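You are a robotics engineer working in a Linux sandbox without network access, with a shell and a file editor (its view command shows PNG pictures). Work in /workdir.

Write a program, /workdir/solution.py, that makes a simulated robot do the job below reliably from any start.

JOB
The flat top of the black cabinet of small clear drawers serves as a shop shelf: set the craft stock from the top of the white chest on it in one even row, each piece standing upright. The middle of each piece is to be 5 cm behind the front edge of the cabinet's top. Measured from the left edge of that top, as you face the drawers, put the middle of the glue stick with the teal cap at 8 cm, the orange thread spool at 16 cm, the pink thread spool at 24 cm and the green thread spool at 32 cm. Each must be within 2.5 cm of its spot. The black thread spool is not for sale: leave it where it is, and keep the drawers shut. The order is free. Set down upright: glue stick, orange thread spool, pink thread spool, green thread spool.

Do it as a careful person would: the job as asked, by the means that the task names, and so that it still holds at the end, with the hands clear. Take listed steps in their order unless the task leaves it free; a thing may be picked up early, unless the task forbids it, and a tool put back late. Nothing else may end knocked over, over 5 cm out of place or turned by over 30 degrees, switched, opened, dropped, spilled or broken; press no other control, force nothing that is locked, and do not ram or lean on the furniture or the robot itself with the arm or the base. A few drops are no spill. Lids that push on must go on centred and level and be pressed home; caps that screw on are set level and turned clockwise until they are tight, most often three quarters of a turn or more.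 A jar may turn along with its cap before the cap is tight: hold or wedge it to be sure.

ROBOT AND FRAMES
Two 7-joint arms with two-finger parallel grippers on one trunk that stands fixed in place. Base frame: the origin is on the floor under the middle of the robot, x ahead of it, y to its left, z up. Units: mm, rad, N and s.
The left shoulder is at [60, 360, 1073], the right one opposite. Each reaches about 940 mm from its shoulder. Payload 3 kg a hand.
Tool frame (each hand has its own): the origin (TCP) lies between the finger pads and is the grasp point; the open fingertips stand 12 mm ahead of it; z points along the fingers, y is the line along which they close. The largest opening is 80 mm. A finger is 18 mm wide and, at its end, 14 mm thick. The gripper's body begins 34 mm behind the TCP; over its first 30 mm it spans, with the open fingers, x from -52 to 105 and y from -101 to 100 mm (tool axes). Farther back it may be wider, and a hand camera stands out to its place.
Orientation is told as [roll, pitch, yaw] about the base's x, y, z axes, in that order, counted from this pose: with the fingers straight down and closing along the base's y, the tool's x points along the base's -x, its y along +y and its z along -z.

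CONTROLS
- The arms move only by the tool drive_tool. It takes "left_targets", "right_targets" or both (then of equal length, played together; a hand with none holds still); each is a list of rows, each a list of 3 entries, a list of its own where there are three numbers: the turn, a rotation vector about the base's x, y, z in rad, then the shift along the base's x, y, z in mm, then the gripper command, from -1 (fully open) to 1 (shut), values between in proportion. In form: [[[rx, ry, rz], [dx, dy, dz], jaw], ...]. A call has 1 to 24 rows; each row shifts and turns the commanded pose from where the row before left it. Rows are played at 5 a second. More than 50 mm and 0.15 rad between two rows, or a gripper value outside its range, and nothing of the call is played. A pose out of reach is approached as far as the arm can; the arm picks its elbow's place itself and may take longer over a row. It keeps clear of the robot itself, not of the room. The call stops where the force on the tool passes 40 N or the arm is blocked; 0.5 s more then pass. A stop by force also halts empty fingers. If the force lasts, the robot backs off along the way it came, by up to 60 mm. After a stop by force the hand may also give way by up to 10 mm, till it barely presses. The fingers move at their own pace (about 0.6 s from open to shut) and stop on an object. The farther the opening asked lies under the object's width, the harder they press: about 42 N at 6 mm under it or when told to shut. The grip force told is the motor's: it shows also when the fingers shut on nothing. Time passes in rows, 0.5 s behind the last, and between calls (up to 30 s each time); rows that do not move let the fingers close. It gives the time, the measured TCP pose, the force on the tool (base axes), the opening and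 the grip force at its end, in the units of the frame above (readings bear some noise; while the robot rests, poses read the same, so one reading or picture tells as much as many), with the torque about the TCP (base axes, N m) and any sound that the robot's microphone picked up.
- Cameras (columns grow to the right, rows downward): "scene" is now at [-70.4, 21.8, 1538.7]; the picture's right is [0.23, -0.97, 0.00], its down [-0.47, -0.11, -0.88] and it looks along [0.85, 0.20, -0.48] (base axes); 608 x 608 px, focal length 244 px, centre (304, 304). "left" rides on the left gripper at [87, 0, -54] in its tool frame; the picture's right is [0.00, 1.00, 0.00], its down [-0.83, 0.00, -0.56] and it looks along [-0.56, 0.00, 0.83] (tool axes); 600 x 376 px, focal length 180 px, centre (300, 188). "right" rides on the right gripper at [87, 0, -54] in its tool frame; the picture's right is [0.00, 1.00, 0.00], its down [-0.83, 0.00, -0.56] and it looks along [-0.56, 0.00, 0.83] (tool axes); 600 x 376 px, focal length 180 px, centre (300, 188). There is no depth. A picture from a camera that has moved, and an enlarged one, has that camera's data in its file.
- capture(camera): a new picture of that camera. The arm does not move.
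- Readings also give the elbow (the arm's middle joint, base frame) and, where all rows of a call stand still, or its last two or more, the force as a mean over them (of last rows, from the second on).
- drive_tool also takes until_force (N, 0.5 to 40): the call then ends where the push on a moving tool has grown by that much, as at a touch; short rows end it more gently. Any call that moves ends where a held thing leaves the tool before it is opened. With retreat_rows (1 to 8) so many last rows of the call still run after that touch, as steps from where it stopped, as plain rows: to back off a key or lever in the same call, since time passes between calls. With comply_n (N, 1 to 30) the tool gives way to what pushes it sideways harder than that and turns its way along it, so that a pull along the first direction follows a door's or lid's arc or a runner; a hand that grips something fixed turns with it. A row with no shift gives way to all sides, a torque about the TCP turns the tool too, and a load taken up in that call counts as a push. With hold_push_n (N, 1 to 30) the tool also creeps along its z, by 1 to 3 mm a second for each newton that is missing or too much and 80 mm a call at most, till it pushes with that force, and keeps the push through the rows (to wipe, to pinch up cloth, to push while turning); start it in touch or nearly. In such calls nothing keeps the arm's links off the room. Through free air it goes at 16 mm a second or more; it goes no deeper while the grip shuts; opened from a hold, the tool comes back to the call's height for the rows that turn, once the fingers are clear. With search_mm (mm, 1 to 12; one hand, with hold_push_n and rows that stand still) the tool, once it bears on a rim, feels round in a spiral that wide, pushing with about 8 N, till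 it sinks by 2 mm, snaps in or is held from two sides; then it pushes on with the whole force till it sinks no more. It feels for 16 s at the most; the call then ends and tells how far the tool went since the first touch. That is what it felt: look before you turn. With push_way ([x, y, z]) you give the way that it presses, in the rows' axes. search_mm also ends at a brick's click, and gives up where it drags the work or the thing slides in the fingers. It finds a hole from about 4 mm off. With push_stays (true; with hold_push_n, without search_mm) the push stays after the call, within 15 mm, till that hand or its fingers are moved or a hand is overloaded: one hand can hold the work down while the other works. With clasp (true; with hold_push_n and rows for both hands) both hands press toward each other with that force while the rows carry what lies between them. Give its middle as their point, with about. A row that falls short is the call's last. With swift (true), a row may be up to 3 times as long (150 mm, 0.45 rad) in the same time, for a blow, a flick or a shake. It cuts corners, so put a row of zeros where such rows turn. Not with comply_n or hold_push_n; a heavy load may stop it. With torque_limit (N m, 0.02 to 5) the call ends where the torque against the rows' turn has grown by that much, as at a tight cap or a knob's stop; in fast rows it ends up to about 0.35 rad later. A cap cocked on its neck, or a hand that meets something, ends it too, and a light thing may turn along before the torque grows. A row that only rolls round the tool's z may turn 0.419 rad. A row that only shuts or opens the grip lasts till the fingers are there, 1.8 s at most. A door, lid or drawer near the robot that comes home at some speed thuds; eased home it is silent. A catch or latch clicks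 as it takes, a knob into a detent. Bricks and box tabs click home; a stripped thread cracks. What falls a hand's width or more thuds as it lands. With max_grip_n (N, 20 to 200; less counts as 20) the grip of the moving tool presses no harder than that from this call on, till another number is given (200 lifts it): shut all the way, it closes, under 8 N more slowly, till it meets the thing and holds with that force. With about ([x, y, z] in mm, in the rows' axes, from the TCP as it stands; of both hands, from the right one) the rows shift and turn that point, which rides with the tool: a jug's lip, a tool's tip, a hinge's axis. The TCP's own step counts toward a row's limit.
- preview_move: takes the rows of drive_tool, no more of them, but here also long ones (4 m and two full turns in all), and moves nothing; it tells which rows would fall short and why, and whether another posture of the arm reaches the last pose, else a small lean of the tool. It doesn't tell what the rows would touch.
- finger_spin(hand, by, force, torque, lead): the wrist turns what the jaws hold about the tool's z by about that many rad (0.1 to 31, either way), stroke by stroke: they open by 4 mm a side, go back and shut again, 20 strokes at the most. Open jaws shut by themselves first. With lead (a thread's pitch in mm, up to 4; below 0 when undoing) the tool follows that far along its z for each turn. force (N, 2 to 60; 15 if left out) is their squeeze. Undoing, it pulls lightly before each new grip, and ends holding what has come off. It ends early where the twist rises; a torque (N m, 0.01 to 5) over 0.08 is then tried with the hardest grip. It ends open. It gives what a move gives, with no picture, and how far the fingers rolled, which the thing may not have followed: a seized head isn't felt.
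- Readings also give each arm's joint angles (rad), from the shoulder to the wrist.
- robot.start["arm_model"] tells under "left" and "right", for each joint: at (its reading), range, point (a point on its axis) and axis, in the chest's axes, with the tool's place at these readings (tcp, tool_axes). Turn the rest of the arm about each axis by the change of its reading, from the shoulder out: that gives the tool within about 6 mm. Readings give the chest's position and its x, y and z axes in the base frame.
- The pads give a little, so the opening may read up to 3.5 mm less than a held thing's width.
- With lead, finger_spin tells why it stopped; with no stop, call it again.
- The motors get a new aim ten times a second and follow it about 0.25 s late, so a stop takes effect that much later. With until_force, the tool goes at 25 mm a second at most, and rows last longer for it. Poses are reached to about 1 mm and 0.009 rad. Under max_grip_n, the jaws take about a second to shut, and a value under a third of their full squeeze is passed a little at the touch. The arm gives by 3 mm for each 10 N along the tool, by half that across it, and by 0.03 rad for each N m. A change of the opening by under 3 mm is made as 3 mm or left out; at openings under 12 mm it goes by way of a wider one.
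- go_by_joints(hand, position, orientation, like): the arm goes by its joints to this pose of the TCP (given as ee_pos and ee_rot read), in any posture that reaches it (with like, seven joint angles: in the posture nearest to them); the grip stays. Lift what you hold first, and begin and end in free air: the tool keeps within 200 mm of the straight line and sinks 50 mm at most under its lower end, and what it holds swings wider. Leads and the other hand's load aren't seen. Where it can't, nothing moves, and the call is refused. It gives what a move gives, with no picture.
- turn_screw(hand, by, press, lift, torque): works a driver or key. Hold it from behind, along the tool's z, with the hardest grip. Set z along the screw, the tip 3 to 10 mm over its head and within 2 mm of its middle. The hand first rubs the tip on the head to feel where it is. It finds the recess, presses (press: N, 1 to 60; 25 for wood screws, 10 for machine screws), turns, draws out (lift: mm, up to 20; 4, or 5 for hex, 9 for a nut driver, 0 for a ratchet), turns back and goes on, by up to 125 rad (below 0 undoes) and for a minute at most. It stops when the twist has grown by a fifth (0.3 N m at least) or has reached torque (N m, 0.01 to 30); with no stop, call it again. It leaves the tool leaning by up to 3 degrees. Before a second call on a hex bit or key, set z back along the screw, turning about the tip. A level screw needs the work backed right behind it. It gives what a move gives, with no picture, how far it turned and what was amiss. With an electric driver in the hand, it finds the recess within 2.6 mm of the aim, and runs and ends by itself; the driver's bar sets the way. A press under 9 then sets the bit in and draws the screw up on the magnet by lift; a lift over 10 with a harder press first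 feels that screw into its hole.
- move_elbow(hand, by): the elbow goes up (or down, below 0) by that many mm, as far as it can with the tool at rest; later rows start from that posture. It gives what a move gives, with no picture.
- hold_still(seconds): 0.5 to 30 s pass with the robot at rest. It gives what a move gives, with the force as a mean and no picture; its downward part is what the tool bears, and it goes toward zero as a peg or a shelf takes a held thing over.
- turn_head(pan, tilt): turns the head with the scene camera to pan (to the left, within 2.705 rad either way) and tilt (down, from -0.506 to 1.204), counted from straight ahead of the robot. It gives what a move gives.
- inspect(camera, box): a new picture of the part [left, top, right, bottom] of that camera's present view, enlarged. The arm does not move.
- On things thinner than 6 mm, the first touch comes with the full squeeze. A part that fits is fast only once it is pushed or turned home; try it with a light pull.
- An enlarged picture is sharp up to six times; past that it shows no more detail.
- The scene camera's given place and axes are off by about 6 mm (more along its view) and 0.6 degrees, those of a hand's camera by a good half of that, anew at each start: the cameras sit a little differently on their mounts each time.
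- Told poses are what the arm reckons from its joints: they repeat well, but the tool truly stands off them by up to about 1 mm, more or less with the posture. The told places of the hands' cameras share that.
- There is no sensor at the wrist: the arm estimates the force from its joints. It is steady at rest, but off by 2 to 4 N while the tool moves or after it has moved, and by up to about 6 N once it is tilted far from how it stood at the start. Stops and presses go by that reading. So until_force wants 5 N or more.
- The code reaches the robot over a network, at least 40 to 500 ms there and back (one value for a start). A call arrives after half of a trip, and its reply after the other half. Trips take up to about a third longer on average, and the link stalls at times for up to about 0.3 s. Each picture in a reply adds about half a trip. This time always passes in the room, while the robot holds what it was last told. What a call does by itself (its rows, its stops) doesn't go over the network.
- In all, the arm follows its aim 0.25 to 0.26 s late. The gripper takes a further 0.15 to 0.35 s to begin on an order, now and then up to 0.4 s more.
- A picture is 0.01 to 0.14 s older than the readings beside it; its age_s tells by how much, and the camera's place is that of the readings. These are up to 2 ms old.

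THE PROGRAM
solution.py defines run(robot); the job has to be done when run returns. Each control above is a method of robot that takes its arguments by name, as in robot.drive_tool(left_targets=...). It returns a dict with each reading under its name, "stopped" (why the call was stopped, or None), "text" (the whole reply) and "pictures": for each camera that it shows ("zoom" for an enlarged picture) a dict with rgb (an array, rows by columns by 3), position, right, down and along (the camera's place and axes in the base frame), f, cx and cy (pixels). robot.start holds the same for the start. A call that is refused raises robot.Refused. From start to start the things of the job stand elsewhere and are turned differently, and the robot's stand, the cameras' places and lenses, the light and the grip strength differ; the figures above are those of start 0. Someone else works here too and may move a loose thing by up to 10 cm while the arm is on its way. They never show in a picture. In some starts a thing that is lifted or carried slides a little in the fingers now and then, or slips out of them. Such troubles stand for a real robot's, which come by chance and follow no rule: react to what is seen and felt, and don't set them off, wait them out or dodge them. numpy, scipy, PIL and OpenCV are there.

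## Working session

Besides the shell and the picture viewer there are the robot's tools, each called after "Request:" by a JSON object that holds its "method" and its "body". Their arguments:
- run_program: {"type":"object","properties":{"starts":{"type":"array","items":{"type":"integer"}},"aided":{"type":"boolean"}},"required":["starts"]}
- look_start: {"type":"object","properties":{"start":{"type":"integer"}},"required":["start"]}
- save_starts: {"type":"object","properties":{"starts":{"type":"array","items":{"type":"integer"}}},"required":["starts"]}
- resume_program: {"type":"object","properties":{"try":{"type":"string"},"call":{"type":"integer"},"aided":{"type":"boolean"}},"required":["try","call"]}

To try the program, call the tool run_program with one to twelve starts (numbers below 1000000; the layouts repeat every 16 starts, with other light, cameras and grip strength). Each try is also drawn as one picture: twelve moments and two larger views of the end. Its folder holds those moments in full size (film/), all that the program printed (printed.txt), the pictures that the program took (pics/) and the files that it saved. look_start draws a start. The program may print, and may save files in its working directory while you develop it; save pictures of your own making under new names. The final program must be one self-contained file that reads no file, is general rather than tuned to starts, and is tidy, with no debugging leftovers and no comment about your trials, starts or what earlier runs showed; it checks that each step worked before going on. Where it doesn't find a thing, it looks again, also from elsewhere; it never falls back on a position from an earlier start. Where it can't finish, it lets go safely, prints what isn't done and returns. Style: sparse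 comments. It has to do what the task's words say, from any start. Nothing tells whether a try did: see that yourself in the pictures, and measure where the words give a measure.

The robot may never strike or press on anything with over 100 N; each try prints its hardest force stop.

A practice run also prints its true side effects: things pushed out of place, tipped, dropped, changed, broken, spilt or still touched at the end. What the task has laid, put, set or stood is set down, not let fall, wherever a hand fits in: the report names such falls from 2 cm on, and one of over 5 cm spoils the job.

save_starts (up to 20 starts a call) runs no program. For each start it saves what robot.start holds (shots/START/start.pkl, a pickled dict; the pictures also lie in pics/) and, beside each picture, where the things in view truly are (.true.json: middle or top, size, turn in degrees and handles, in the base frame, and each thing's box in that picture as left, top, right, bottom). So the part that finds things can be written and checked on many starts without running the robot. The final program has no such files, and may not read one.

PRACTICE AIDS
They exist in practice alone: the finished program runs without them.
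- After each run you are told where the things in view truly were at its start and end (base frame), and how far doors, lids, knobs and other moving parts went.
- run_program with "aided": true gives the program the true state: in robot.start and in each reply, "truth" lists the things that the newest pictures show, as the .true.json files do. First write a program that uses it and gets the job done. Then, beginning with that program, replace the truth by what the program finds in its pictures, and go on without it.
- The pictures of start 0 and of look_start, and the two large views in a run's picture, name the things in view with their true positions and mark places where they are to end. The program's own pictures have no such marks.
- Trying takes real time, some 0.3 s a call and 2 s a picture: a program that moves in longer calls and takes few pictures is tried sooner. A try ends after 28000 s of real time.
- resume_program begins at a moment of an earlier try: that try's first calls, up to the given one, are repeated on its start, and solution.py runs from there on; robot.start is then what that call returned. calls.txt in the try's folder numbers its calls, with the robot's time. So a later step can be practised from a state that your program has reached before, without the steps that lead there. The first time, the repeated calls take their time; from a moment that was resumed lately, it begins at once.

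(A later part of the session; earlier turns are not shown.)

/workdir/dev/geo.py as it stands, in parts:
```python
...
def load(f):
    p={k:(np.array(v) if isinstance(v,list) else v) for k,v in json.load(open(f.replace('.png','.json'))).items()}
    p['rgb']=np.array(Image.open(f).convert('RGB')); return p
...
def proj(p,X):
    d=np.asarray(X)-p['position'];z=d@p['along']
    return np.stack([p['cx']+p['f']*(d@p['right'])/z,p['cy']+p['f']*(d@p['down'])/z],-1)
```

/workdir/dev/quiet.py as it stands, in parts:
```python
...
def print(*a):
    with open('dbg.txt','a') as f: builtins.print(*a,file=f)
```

```bash
cd /workdir; cat dev/parts/4_motion.py; cat dev/aided1.py; cat dev/quiet.py; cat dev/geo.py; cat dev/mont.py; cat dev/tplan.py; cat dev/lay.py
```

```text
# ---------------------------------------------------------------- moving

class Hand:
    """The left hand: drives it through poses and keeps its newest readings."""

    def __init__(self, robot):
        self.robot, self.readings, self.opening = robot, robot.start, 80.0

    @property
    def position(self):
        return np.array(self.readings["left_ee_pos"])

    @property
    def axes(self):
        return Rotation.from_euler("xyz", self.readings["left_ee_rot"]).as_matrix() @ FINGERS_DOWN

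    @property
    def pose(self):
        _, y, z = self.axes.T
        heading = (np.degrees(np.arctan2(y[0], -y[1])) + 80) % 360 - 80
        tilt = np.degrees(np.arctan2(z @ level(heading), -z[2]))
        return np.array([*self.position, tilt, heading])

    @property
    def joints(self):
        return np.array(self.readings["left_joint angles"])

    @property
    def width(self):
        return self.readings["left_grip_width"]

    def play(self, poses, **options):
        """One row to each pose. Gives the reason of a stop, or None."""
        for first in range(0, len(poses), 24):
            position, axes, rows = self.position, self.axes, []
            for pose in poses[first:first + 24]:
                turn = Rotation.from_matrix(tool_axes(pose) @ axes.T).as_rotvec()
                rows.append([turn.tolist(), (pose[:3] - position).tolist(), 1 - self.opening / 40])
                position, axes = pose[:3], tool_axes(pose)
            self.readings = self.robot.drive_tool(left_targets=rows, **options)
            if self.readings["stopped"]:
                return self.readings["stopped"]
        return None

    def go(self, *waypoints, step=28.0):
        """Through the waypoints, slowing at each of them."""
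        poses, here = [], self.pose
        for there in np.vstack(waypoints):
            n = int(np.ceil(1.3 * stride(here, there) / step))
            share = np.arange(1, n + 1) / n
            share -= 0.3 * np.sin(2 * np.pi * share) / (2 * np.pi)
            poses += list(here + np.outer(share, there - here))
            here = there
        stopped = self.play(poses)
        if stopped or stride(self.pose, here) > 12:
            raise Trouble(f"the hand did not get there ({stopped or 'out of reach'})")

    def feel_down(self, depth, step, force):
        """Sinks until it touches something. Tells whether it did."""
        pose, n = self.pose, int(np.ceil(depth / step))
        poses = [shifted(pose, -UP * depth * k / n) for k in range(1, n + 1)]
        return self.play(poses, until_force=force) is not None

    def set_opening(self, opening):
        self.opening = opening
        still = [[0, 0, 0], [0, 0, 0], 1 - opening / 40]
        self.readings = self.robot.drive_tool(left_targets=[still] * 3)

import json
def run(robot):
    hand = Hand(robot); arm = Arm(robot.start); log=[]
    def truth(r): return r.get('truth') or []
    def things(r):
        t=r.get('truth')
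        if isinstance(t,dict): t=t.get('things',t)
        return t or []
    T=things(robot.start)
    c=[t for t in T if t['name']=='button cabinet top'][0]['top']
    cab=Cabinet(np.array([c[0]-80,c[1]+200,c[2]]),0.)
    sp=sorted({tuple(t['centre']) for t in T if t['name']=='thread spool'},key=lambda p:-p[1])
    P={n:Piece(n,np.array([p[0],p[1],820.])) for n,p in zip(['orange thread spool','pink thread spool','green thread spool'],sp)}
    g=[t for t in T if t['name']=='glue stick'][0]['centre']
    P['glue stick']=Piece('glue stick',np.array([g[0],g[1],820.]))
    P['black thread spool']=Piece('black thread spool',np.array([c[0]-297,c[1]-220,820.]))
    def look(tag,cam='left',box=None,show=None):
        r=robot.capture(camera=cam) if box is None else robot.inspect(camera=cam,box=box)
        T=[t for t in things(r) if t['name'] in('thread spool','glue stick')]
        log.append(dict(tag=tag,cam=cam,truth=T,pose=hand.pose.tolist(),pos=hand.position.tolist(),axes=hand.axes.tolist(),width=hand.width,cab=c))
        json.dump(log,open('log.json','w'))
        if show:
            kind='glue stick' if show=='glue stick' else 'thread spool'
            ts=sorted([t for t in T if t['name']==kind],key=lambda t:np.linalg.norm(t['centre']-hand.position))
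            if ts: print('   ',tag,'in tool',np.round((ts[0]['centre']-hand.position)@hand.axes,1),'tilt',ts[0]['tilt'],'at',ts[0]['centre'],'w',hand.width,'t',hand.readings['clock'])
            else: print('   ',tag,'not seen',hand.width)
        return T
    def update(T,name):
        kind='glue stick' if name=='glue stick' else 'thread spool'
        for n,p in P.items():
            k='glue stick' if n=='glue stick' else 'thread spool'
            ts=[t for t in T if t['name']==k and all(np.linalg.norm(t['centre']-o.middle)>8 for m,o in P.items() if m!=n)]
            if not ts: continue
            t=min(ts,key=lambda t:np.linalg.norm(t['centre']-p.middle)); d=np.linalg.norm(t['centre'][:2]-p.middle[:2])
            if d<130 and abs(t['centre'][2]-p.middle[2])<40:
                if d>3: print('   MOVED',n,p.foot,t['centre'],t['tilt'])
                p.foot=np.array([*t['centre'][:2],p.foot[2]])
    p0=np.array(robot.start['right_ee_pos']); d=(np.array([400,-330,1350])-p0)/12
    hand.readings=robot.drive_tool(right_targets=[[[0,0,0],d.tolist(),-1]]*12)
    hand.go([*cab.to_base([-290,-200,190]),-20,180]); look('over'); look('over',box=[150,20,450,260])
    hand.go([*cab.to_base([-270,-180,100]),0,90],cab.home())
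    pl=Planner(arm,cab,hand.joints)
    hand.set_opening(OPENING)
    update(look('home',box=[150,60,450,248]),'')
    for y in(-60,-340):
        hand.go([*cab.to_base([-190,y,-60]),30,0]); update(look('survey'),'')
    hand.go(cab.home())
    todo=list(ROW); tries=0
    while todo and tries<8:
        tries+=1; best=None
        for n in todo:
            m=pl.move(P[n],cab.spot(n),[p for k,p in P.items() if k!=n])
            if m is None: continue
            if best is None or m.room>best[1].room: best=n,m
            if m.room>=pl.ENOUGH: break
        if best is None: print('STUCK'); break
        n,m=best; print(n,round(m.room,1),np.round(m.to_pick[-1]),np.round(m.to_place[-1]))
        before={k:p.foot.copy() for k,p in P.items()}
        moved=lambda: max(np.linalg.norm(p.foot-before[k]) for k,p in P.items())>3
        hand.go(m.to_pick[:2]); update(look('high',show=n),n)
        if moved(): hand.go(cab.home()); continue
        hand.go(m.to_pick[2]); update(look('low',show=n),n)
        if moved(): hand.go(m.to_pick[1],cab.home()); continue
        hand.go(m.to_pick[3],step=12); update(look('at',show=n),n)
        print('    joints',hand.joints)
        hand.set_opening(0); look('shut',show=n)
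        hand.go(m.to_pick[1],step=20); look('lifted',show=n)
        if hand.width>10:
            hand.go(m.to_place[:2]); look('before',show=n)
        if hand.width>10:
            hand.go(m.to_place[2],step=20); look('above',show=n)
        if hand.width<10:
            print('   LOST',hand.readings['text'][-300:]); hand.set_opening(OPENING)
            if hand.position[2]>1100 and hand.position[0]>cab.corner[0]-20: hand.go(m.to_place[1])
            hand.go(cab.home()); print(look('lost')); look('lost','scene'); todo.remove(n); continue
        hand.go(shifted(m.to_place[3],8*UP),step=8)
        hit=hand.feel_down(20,2,6); print('    touch',hit,np.round(hand.position-m.to_place[3][:3],1),hand.readings['left_contact_force'],hand.joints)
        look('down',show=n)
        hand.set_opening(OPENING); look('open',show=n)
        hand.go(shifted(m.to_place[3],-60*tool_axes(m.to_place[3])[:,2]),step=12); look('back',show=n)
        hand.go(m.to_place[1],cab.home())
        P[n].foot=cab.spot(n); todo.remove(n)
    hand.go([*cab.to_base([-90,-200,130]),55,0]); print([(t['centre'],t['tilt']) for t in look('final')])

import builtins
def print(*a):
    with open('dbg.txt','a') as f: builtins.print(*a,file=f)
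import json, numpy as np
from PIL import Image
def load(f):
    p={k:(np.array(v) if isinstance(v,list) else v) for k,v in json.load(open(f.replace('.png','.json'))).items()}
    p['rgb']=np.array(Image.open(f).convert('RGB')); return p
def ray(p,u,v): return p['along']+p['right']*(u-p['cx'])/p['f']+p['down']*(v-p['cy'])/p['f']
def hit(p,u,v,ax,val):
    d=ray(p,u,v); return np.round(p['position']+d*(val-p['position'][ax])/d[ax],0)
def proj(p,X):
    d=np.asarray(X)-p['position'];z=d@p['along']
    return np.stack([p['cx']+p['f']*(d@p['right'])/z,p['cy']+p['f']*(d@p['down'])/z],-1)
import sys
from PIL import Image, ImageDraw
def mont(files,out,cols=3,scale=1.0,label=True):
    ims=[Image.open(f).convert('RGB') for f in files]
    ims=[i.resize((int(i.width*scale),int(i.height*scale)),Image.LANCZOS) for i in ims]
    w=max(i.width for i in ims); rows=[ims[k:k+cols] for k in range(0,len(ims),cols)]
    H=sum(max(i.height for i in r) for r in rows)
    im=Image.new('RGB',(w*min(cols,len(ims)),H)); y=0;n=0
    d=ImageDraw.Draw(im)
    for r in rows:
        for k,i in enumerate(r):
            im.paste(i,(k*w,y))
            if label: d.text((k*w+3,y+3),'/'.join(files[n].split('/')[-3::2]),fill=(255,255,0))
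            n+=1
        y+=max(i.height for i in r)
    im.save(out)
if __name__=='__main__':
    mont(sys.argv[3:],'dev/m.png',int(sys.argv[1]),float(sys.argv[2]))
import sys,pickle,time; sys.path.insert(0,'dev')
exec(open('dev/parts/1_head.py').read()+open('dev/parts/3_plan.py').read())
from lay import *
np.set_printoptions(precision=2,suppress=True,linewidth=200)
def setup(s):
    st=pickle.load(open(f'shots/{s}/start.pkl','rb')); arm=Arm(st)
    c=L[s][0]; cab=Cabinet(np.array([c[0]-80,c[1]+200,1120.]),0.)
    q=np.array([st['left_joint angles']]); here=np.array([*st['left_ee_pos'],0,180.]); there=cab.home()
    for k in range(1,41): q,_,e=arm.track(q,(here+(there-here)*k/40)[None])
    P={n:Piece(n,np.array([*p,820.])) for n,p in zip(NAMES,L[s][1:])}
    P['black thread spool']=Piece('black thread spool',np.array([c[0]-297,c[1]-220,820.]))
    return Planner(arm,cab,q[0]),cab,P
if __name__=='__main__':
  for s in map(int,sys.argv[1:]):
    pl,cab,P=setup(s); print(s,pl.home_joints)
    todo=list(ROW)
    while todo:
        t=time.time();best=None
        for n in todo:
            m=pl.move(P[n],cab.spot(n),[p for k,p in P.items() if k!=n])
            if m is None: print('    x',n); continue
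            if best is None or m.room>best[1].room: best=n,m
            if m.room>=pl.ENOUGH: break
            print('    low',n,m.room)
        if best is None: print('  STUCK',todo); break
        n,m=best; print('  ',n,'room %.1f'%m.room,m.to_pick[-1],m.to_place[-1],'%.1fs'%(time.time()-t)); P[n].foot=cab.spot(n); todo.remove(n)
import numpy as np
L={0:((908,250),(621,410),(591,336),(573,175),(734,119)),
1:((908,200),(614,360),(724,328),(665,141),(691,30)),
2:((908,200),(601,360),(574,270),(681,82),(644,33)),
3:((908,250),(585,410),(624,269),(597,177),(648,79)),
4:((908,250),(684,410),(709,357),(647,189),(675,116)),
5:((908,200),(667,360),(717,322),(681,168),(589,55)),
6:((958,200),(672,360),(775,246),(711,164),(781,84)),
7:((908,200),(615,360),(578,230),(599,92),(676,69)),
8:((958,250),(722,410),(736,346),(627,166),(833,88)),
9:((908,200),(585,360),(666,272),(597,79),(742,39)),
10:((908,200),(648,327),(719,295),(680,111),(600,58)),
11:((908,200),(697,360),(578,308),(602,104),(719,83)),
12:((908,200),(648,333),(617,244),(615,125),(585,34)),
13:((908,200),(614,360),(703,230),(686,111),(770,88)),
14:((908,250),(616,410),(705,313),(657,160),(747,113)),
15:((908,200),(591,360),(668,275),(681,122),(652,38))}
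NAMES=["glue stick","orange thread spool","pink thread spool","green thread spool"]
```

```bash
cd /workdir; ls runs/006_start1 runs/006_start1/pics | head -80; python3 -c "
import json
L=json.load(open('runs/006_start1/log.json'))
print([ (i,l['tag']) for i,l in enumerate(L)])
print(L[0])
"; cat shots/0/pics/*scene*.true.json | head -c 2500; nproc; free -g
```

```text
runs/006_start1:
calls.txt
dbg.txt
film
film.png
log.json
pics
printed.txt
solution.py

runs/006_start1/pics:
000_left.json
000_left.png
000_right.json
000_right.png
000_scene.json
000_scene.png
004_left.json
004_left.png
005_zoom.json
005_zoom.png
010_zoom.json
010_zoom.png
013_left.json
013_left.png
015_left.json
015_left.png
019_left.json
019_left.png
022_left.json
022_left.png
024_left.json
024_left.png
026_left.json
026_left.png
029_left.json
029_left.png
032_left.json
032_left.png
034_left.json
034_left.png
038_left.json
038_left.png
040_left.json
040_left.png
042_left.json
042_left.png
046_left.json
046_left.png
048_left.json
048_left.png
051_left.json
051_left.png
053_left.json
053_left.png
055_left.json
055_left.png
058_left.json
058_left.png
060_left.json
060_left.png
064_left.json
064_left.png
066_left.json
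066_left.png
068_left.json
068_left.png
072_left.json
072_left.png
074_left.json
074_left.png
077_left.json
077_left.png
079_left.json
079_left.png
081_left.json
081_left.png
084_left.json
084_left.png
086_left.json
[(0, 'over'), (1, 'over'), (2, 'home'), (3, 'survey'), (4, 'survey'), (5, 'high'), (6, 'low'), (7, 'at'), (8, 'shut'), (9, 'lifted'), (10, 'before'), (11, 'above'), (12, 'down'), (13, 'open'), (14, 'back'), (15, 'high'), (16, 'low'), (17, 'at'), (18, 'shut'), (19, 'lifted'), (20, 'before'), (21, 'above'), (22, 'down'), (23, 'open'), (24, 'back'), (25, 'high'), (26, 'low'), (27, 'at'), (28, 'shut'), (29, 'lifted'), (30, 'before'), (31, 'above'), (32, 'down'), (33, 'open'), (34, 'back'), (35, 'high'), (36, 'low'), (37, 'at'), (38, 'shut'), (39, 'lifted'), (40, 'before'), (41, 'above'), (42, 'down'), (43, 'open'), (44, 'back'), (45, 'final')]
{'tag': 'over', 'cam': 'left', 'truth': [{'name': 'glue stick', 'centre': [614.0, 360.0, 861.0], 'size': [25.0, 25.0, 83.0], 'yaw': -90.0, 'tilt': 0, 'foot_top_z': [820.0, 903.0]}, {'name': 'thread spool', 'centre': [724.0, 328.0, 841.0], 'size': [28.0, 28.0, 43.0], 'yaw': 146.0, 'tilt': 0, 'foot_top_z': [820.0, 863.0]}, {'name': 'thread spool', 'centre': [665.0, 141.0, 841.0], 'size': [28.0, 28.0, 43.0], 'yaw': 170.0, 'tilt': 0, 'foot_top_z': [820.0, 863.0]}, {'name': 'thread spool', 'centre': [691.0, 30.0, 841.0], 'size': [28.0, 28.0, 43.0], 'yaw': -172.0, 'tilt': 0, 'foot_top_z': [820.0, 863.0]}], 'pose': [537.8, 200.1, 1310.2, -20.11081860909189, 180.11459155902617], 'pos': [537.8, 200.1, 1310.2], 'axes': [[-0.9390274673526912, -0.0019999986666669333, 0.34383632088905924], [-0.0018780574387826348, 0.9999980000006667, 0.0006876735586764412], [-0.34383700856284716, 0.0, -0.9390293454107559]], 'width': 80.0, 'cab': [908.0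, 200.0, 1120.0]}
{"time_s": 0.0, "things": [{"name": "glue stick", "centre": [621.0, 410.0, 861.0], "size": [25.0, 25.0, 83.0], "yaw": -90.0, "tilt": 0, "foot_top_z": [820.0, 903.0], "box": [246, 359, 254, 374]}, {"name": "button cabinet top", "top": [908.0, 250.0, 1120.0], "size": [388.0, 148.0], "yaw": -90.0}, {"name": "thread spool", "centre": [591.0, 336.0, 841.0], "size": [28.0, 28.0, 43.0], "yaw": -107.0, "tilt": 0, "foot_top_z": [820.0, 863.0], "box": [260, 369, 269, 382]}, {"name": "thread spool", "centre": [573.0, 175.0, 841.0], "size": [28.0, 28.0, 43.0], "yaw": 176.0, "tilt": 0, "foot_top_z": [820.0, 863.0], "box": [300, 380, 308, 393]}, {"name": "thread spool", "centre": [734.0, 119.0, 841.0], "size": [28.0, 28.0, 43.0], "yaw": -27.0, "tilt": 0, "foot_top_z": [820.0, 863.0], "box": [322, 354, 329, 366]}]}2
               total        used        free      shared  buff/cache   available
Mem:               3           0           3           0           0           3
Swap:              0           0           0
```

```bash
cd /workdir; python3 dev/mont.py 3 1.0 runs/006_start1/pics/{004_left,005_zoom,010_zoom,013_left,015_left,019_left,022_left,024_left,026_left,029_left,032_left,040_left}.png
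```

```text
(no output)
```

View /workdir/dev/m.png

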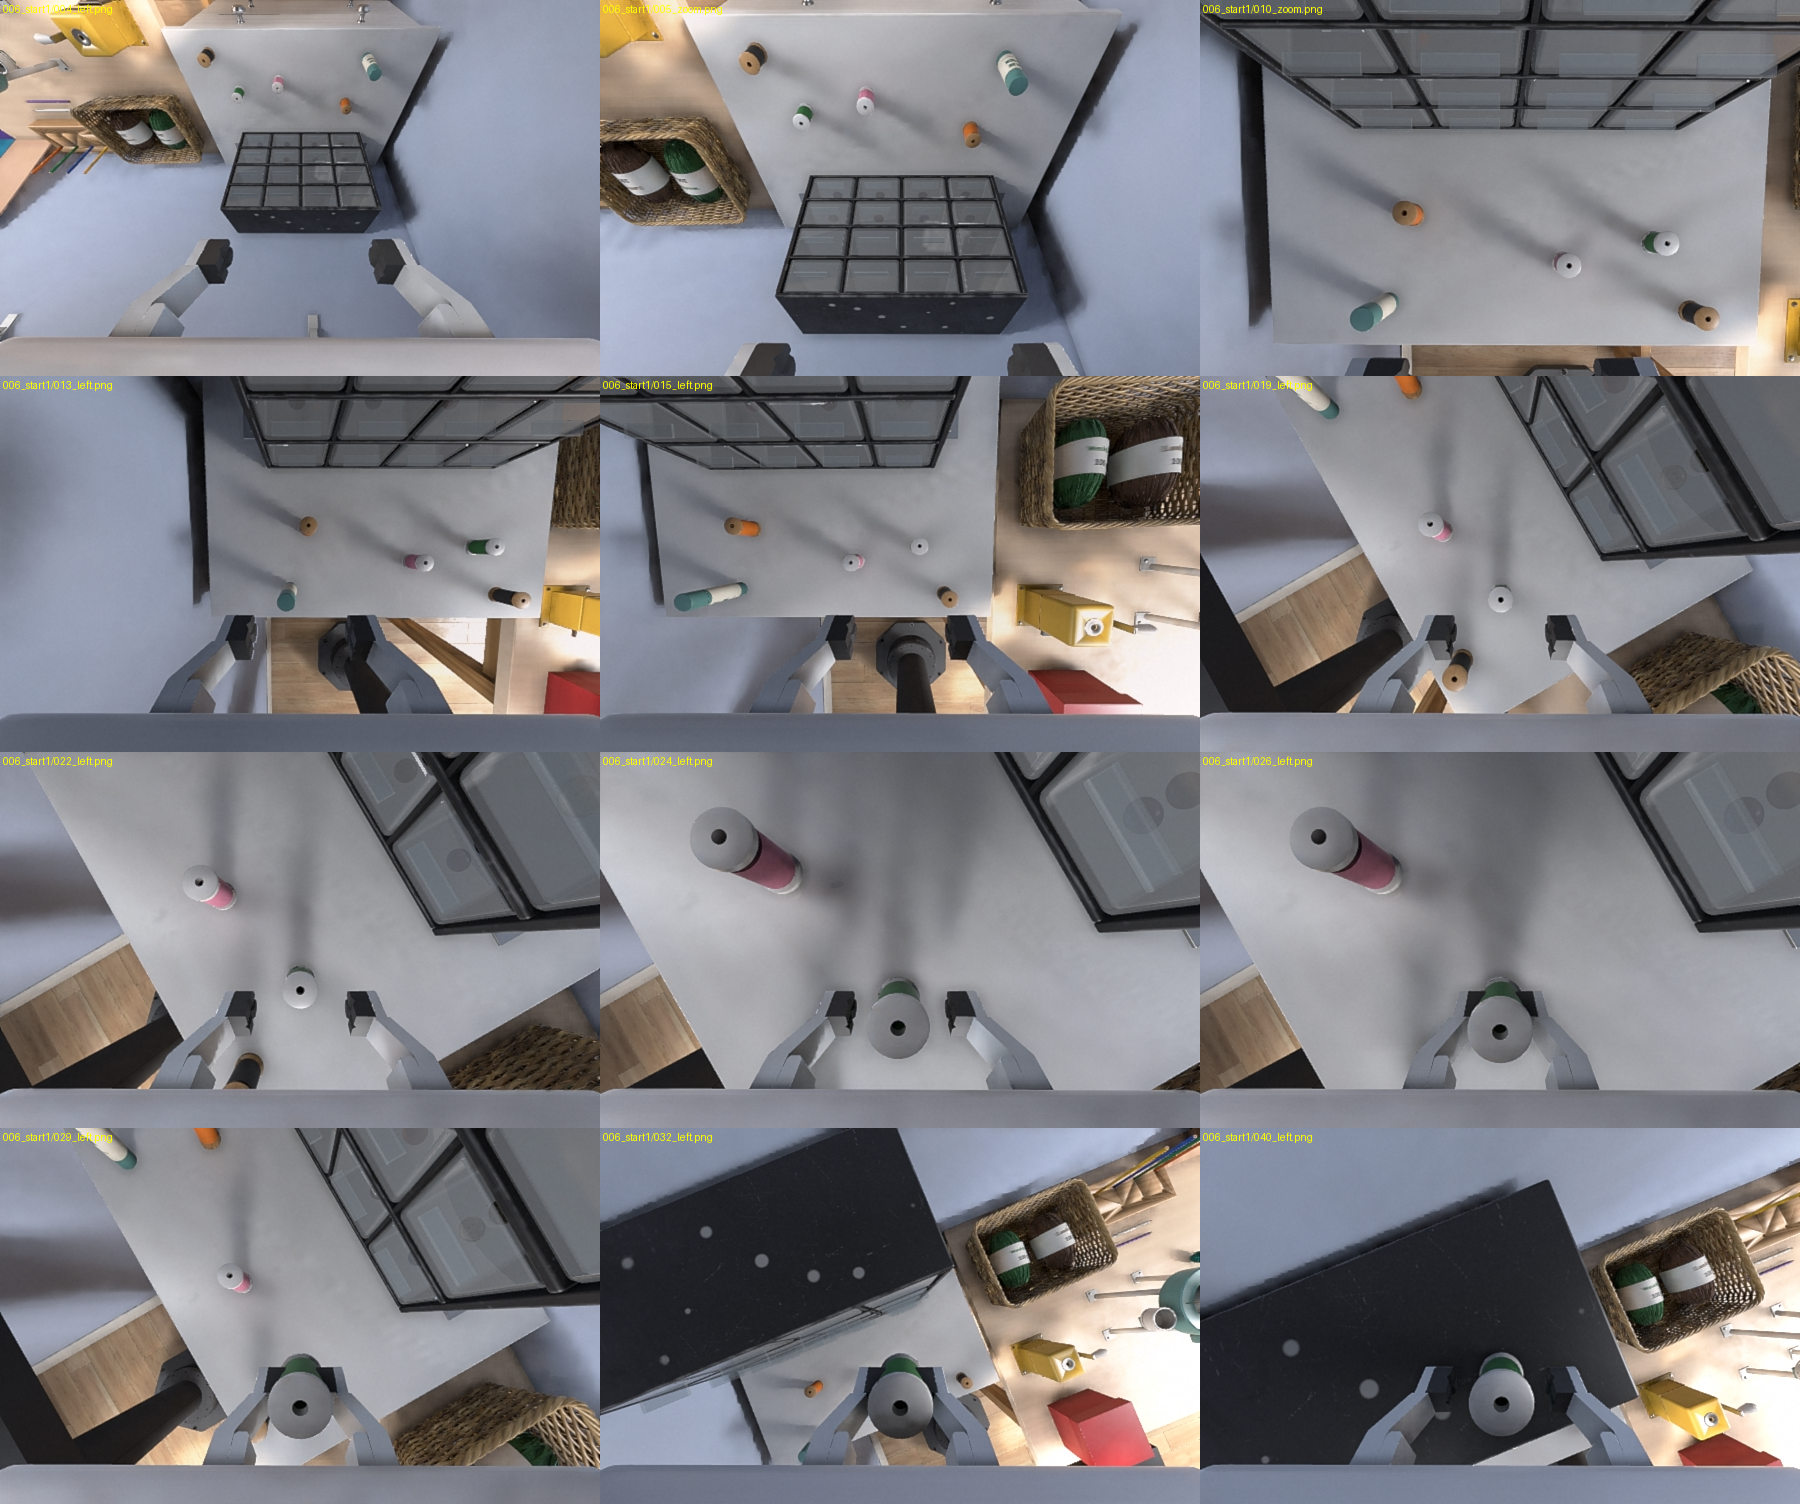

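```bash
cd /workdir; python3 dev/mont.py 3 1.0 runs/005_start0/pics/005_zoom.png runs/006_start{1,2,3,4,5,6,8,10,13,15}/pics/005_zoom.png; ls runs/005_start0/pics | head -12
```

```text
000_left.json
000_left.png
000_right.json
000_right.png
000_scene.json
000_scene.png
004_left.json
004_left.png
005_zoom.json
005_zoom.png
011_zoom.json
011_zoom.png
```

View /workdir/dev/m.png

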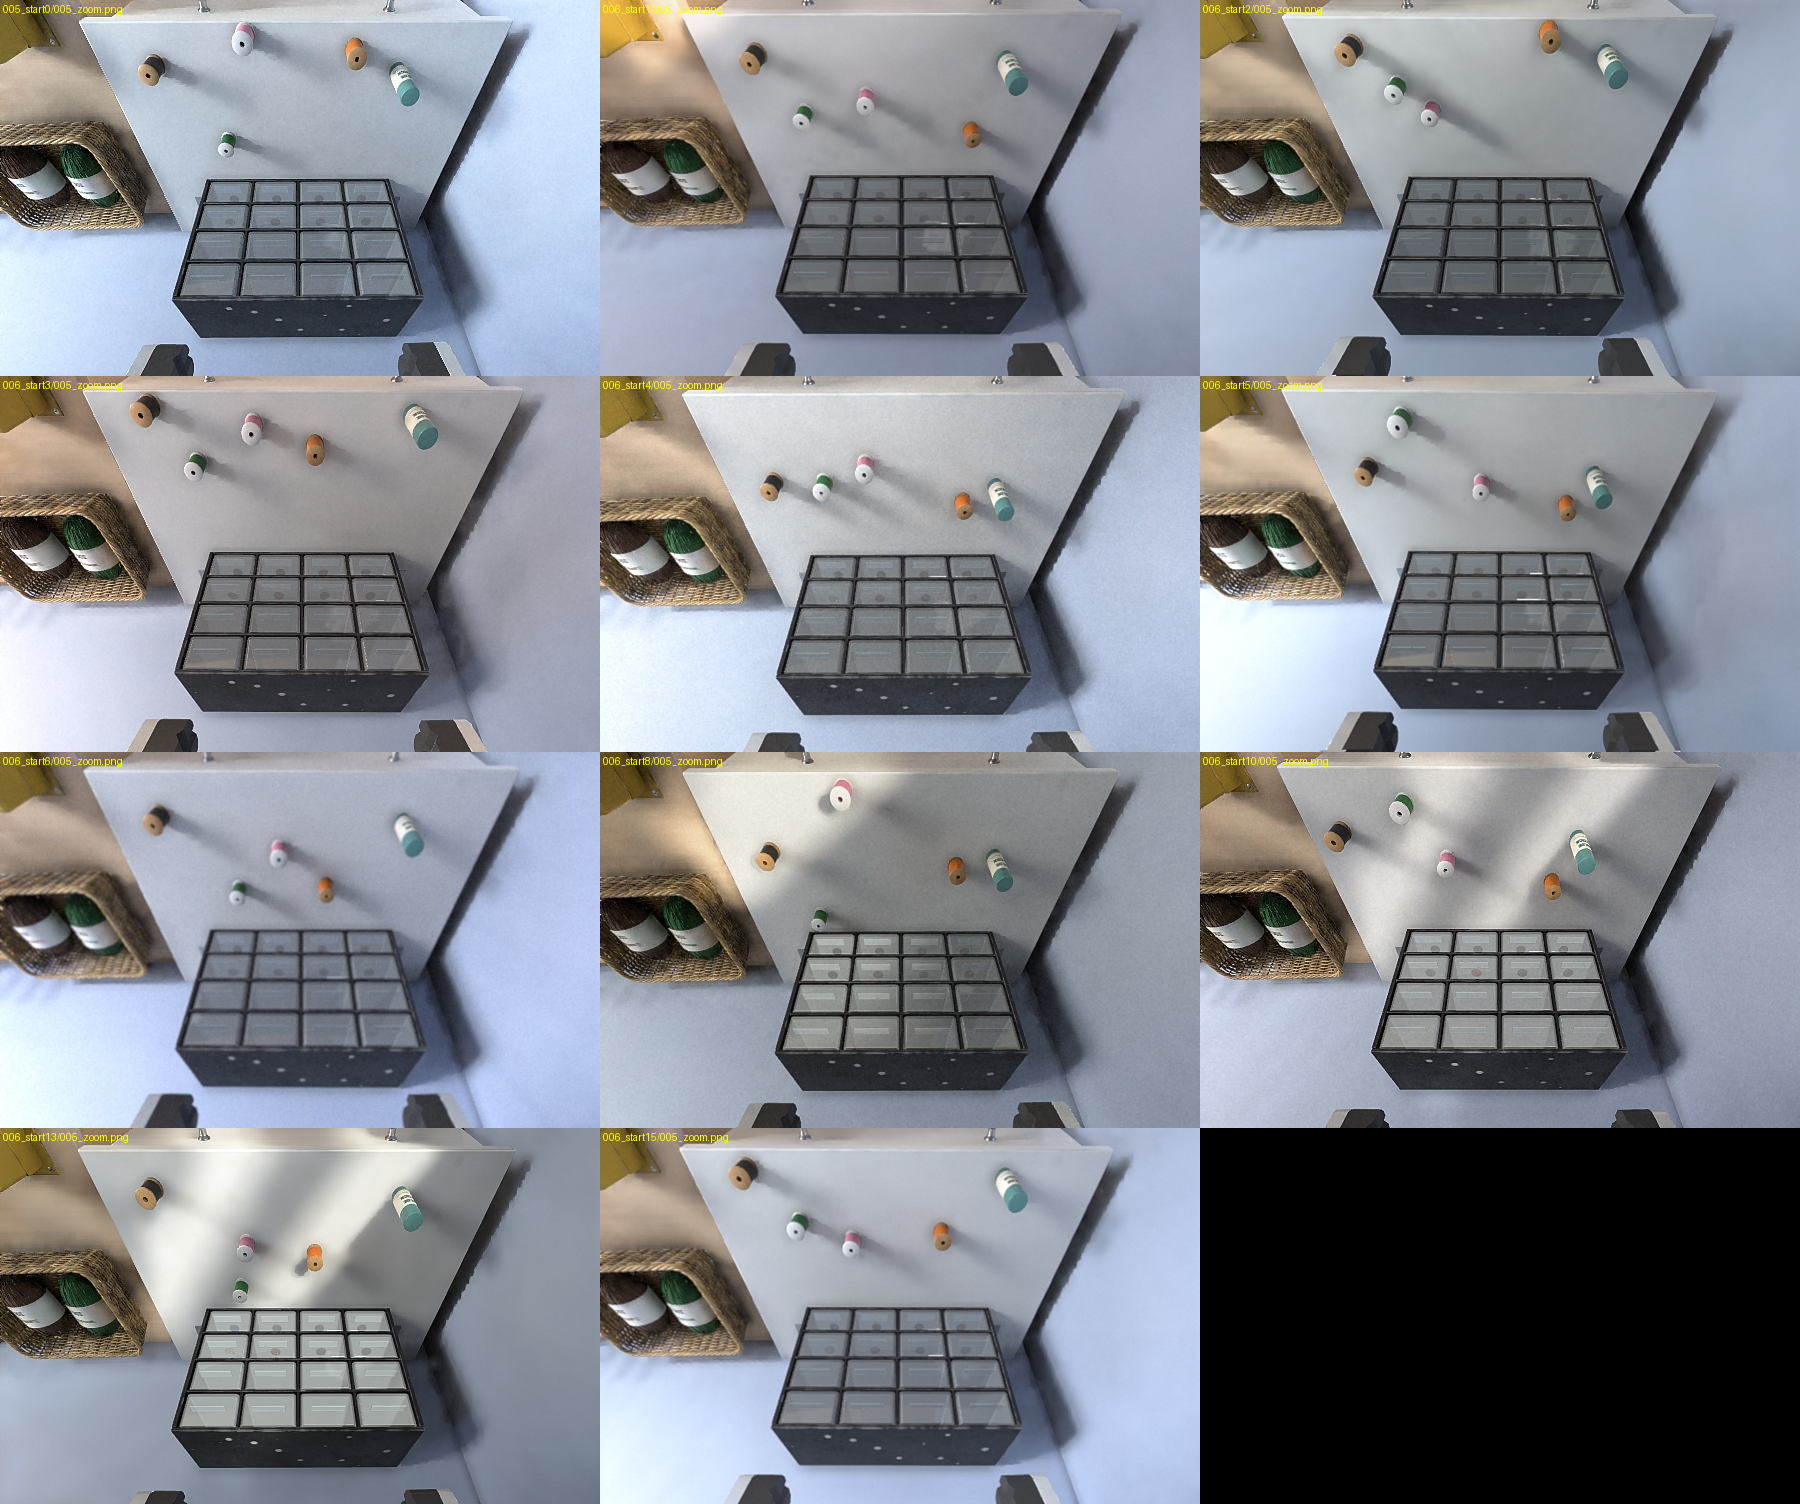

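```bash
cd /workdir; python3 - <<'E'
import sys; sys.path.insert(0,'dev')
from geo import *
import glob
ims=[]
for s in range(16):
    f=glob.glob(f'shots/{s}/pics/*scene.png')[0]
    ims.append(Image.open(f).convert('RGB').crop((180,190,420,440)).resize((432,450),Image.LANCZOS))
im=Image.new('RGB',(432*4,450*4))
for i,m in enumerate(ims): im.paste(m,(432*(i%4),450*(i//4)))
im.save('dev/m.png')
E
```

```text
(no output)
```

View /workdir/dev/m.png

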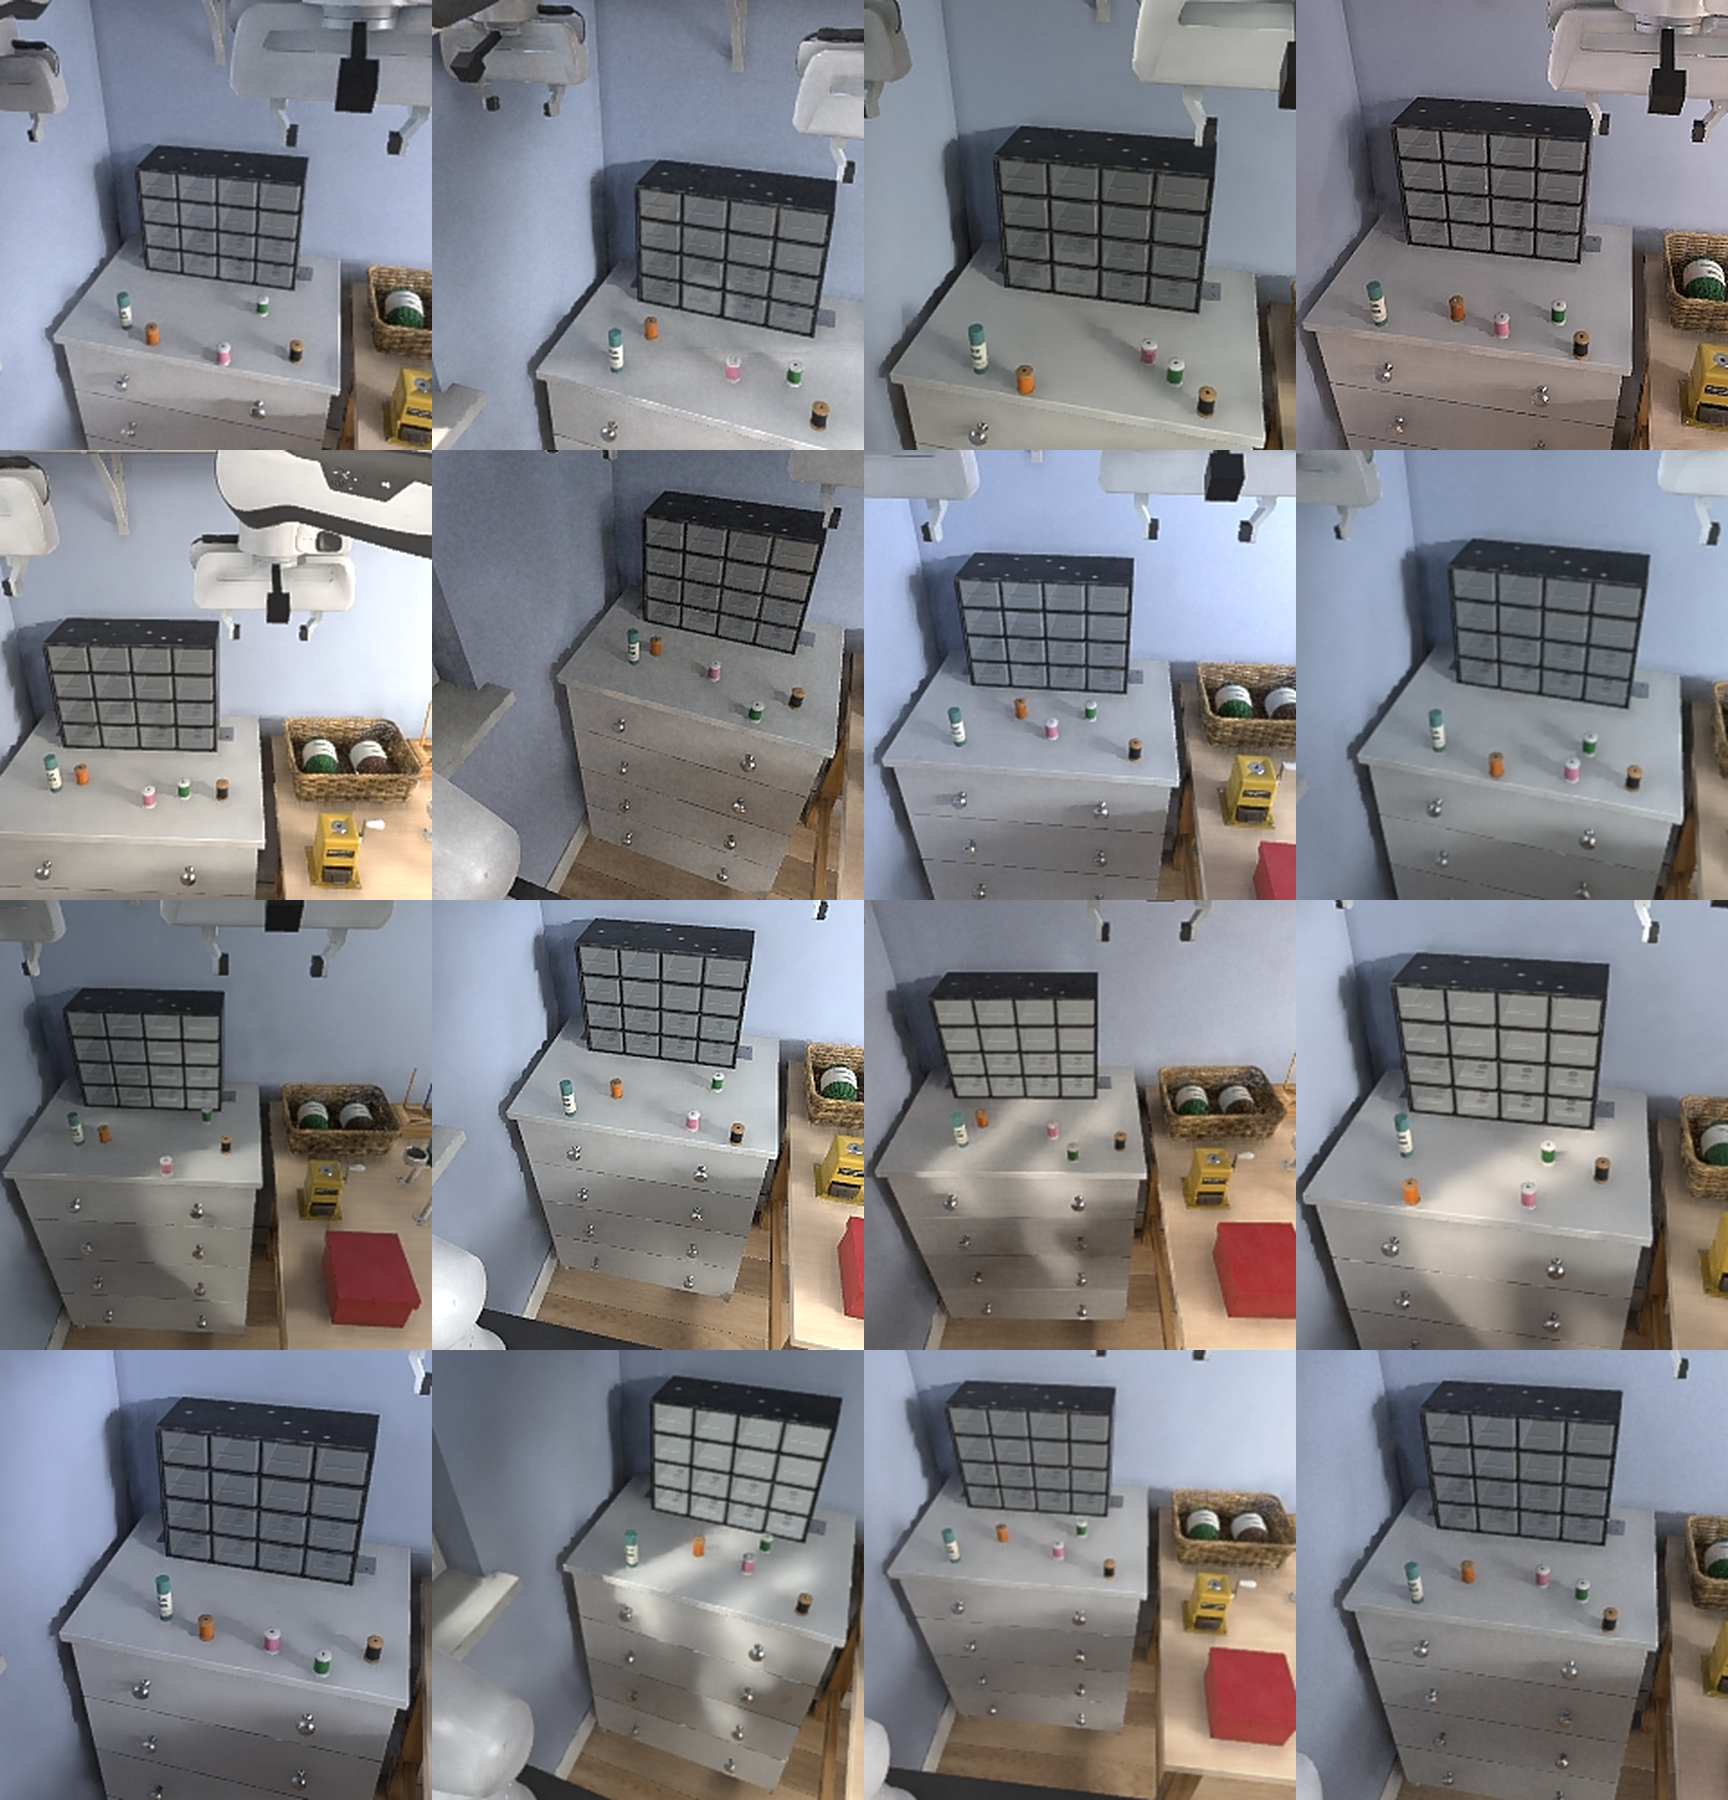

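```bash
cd /workdir; cat > dev/data.py <<'E'
import sys,glob,json; sys.path.insert(0,'dev')
from geo import *
RUNS=['runs/005_start0']+[f'runs/006_start{s}' for s in (1,2,3,4,5,6,8,10,13,15)]
def shots(run):
    L=json.load(open(run+'/log.json')); F=[f for f in sorted(glob.glob(run+'/pics/*.png')) if '/000_' not in f]
    for l,f in zip(L,F): l['file']=f
    return L
E
python3 - <<'E'
import sys; sys.path.insert(0,'/workdir/dev')
from data import *
import cv2
out=[]
for r in RUNS[:6]:
    l=shots(r)[1]; p=load(l['file']); c=l['cab']
    ys,zs=np.meshgrid(np.arange(20,-420,-1.),np.arange(20,-320,-1.))
    X=np.stack([np.full(ys.shape,c[0]-80),c[1]+200+ys,1120+zs],-1)
    uv=proj(p,X).astype(np.float32); im=cv2.remap(p['rgb'],uv[...,0]-.5,uv[...,1]-.5,cv2.INTER_CUBIC); out.append(im)
    g=im.mean(2); pr=g[60:300].mean(0); pz=g[:,40:400].mean(1)
    from scipy.signal import find_peaks
    print(r,20-find_peaks(-pr,prominence=12)[0],20-find_peaks(-pz,prominence=12)[0],round(p['f'],1))
top=np.vstack([np.hstack(out[:3]),np.hstack(out[3:])])
out=[]
for r in RUNS[:9]:
    l=[l for l in shots(r) if l['tag']=='survey'][0] if any(l['tag']=='survey' for l in shots(r)) else shots(r)[4]; p=load(l['file'])
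    im=cv2.resize(p['rgb'][220:310,190:410],None,fx=4,fy=4,interpolation=cv2.INTER_CUBIC)
    A=np.array(l['axes']); g=l['width']/2
    for s in(-1,1):
        for x in(-9,9):
            for z in(-6,12):
                u,v=proj(p,np.array(l['pos'])+A@[x,s*g,z]); cv2.circle(im,(int((u-190)*4),int((v-220)*4)),3,(255,0,0) if x>0 else (0,255,0),-1)
    print(np.round((p['position']-l['pos'])@A,1),np.round(p['along']@A,3),np.round(p['right']@A,3),round(p['f'],1),l['width'])
    out.append(cv2.resize(im,(660,270),interpolation=cv2.INTER_AREA))
Image.fromarray(np.vstack([top]+[np.hstack(out[i:i+2]) for i in(0,2,4,6)])).save('/workdir/dev/m.png')
E
```

```text
runs/005_start0 [  -9  -15  -73 -110 -201 -206 -288 -296 -392 -399] [  -6  -75 -148 -153 -219 -291 -297] 282.8
runs/006_start1 [   0   -7 -104 -200 -292 -389] [ -10  -79 -153 -227 -300] 282.8
runs/006_start2 [  -8  -15 -111 -159 -202 -297 -394 -400] [  -9  -77 -150 -156 -223 -295] 282.8
runs/006_start3 [   0   -6 -103 -194 -199 -291 -388 -395] [  -7  -46  -71  -76  -81 -149 -154 -173 -222 -228 -238 -295] 282.8
runs/006_start4 [   3   -4 -101 -198 -289 -386] [  -3  -72 -145 -218 -236 -293] 282.8
runs/006_start5 [  -6  -13 -107 -200 -295 -392] [ -11  -49  -81 -154 -169 -227 -301] 282.8
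[ 86.1  -1.3 -54.1] [-0.564  0.001  0.826] [ 0.002  1.    -0.   ] 180.5 51.9
[ 86.6   0.7 -54. ] [-0.562 -0.001  0.827] [-0.     1.     0.001] 180.5 52.1
[ 86.9   1.  -53.5] [-0.564  0.001  0.826] [ 0.     1.    -0.001] 180.5 52.1
[ 86.1  -1.1 -53.5] [-0.562 -0.     0.827] [-0.  1.  0.] 180.5 51.9
[ 85.8   0.2 -54. ] [-0.564 -0.001  0.826] [-0.     1.     0.001] 180.5 52.0
[ 87.4  -0.5 -52.8] [-0.563 -0.     0.826] [-0.001  1.    -0.   ] 180.5 52.0
[ 87.   -1.2 -52.8] [-0.563  0.     0.826] [-0.  1. -0.] 180.5 52.0
[ 86.7   1.1 -53.1] [-0.562  0.001  0.827] [ 0.001  1.    -0.   ] 180.5 52.1
[ 85.5  -0.3 -54. ] [-0.563  0.001  0.827] [0.002 1.    0.   ] 180.5 51.9
```

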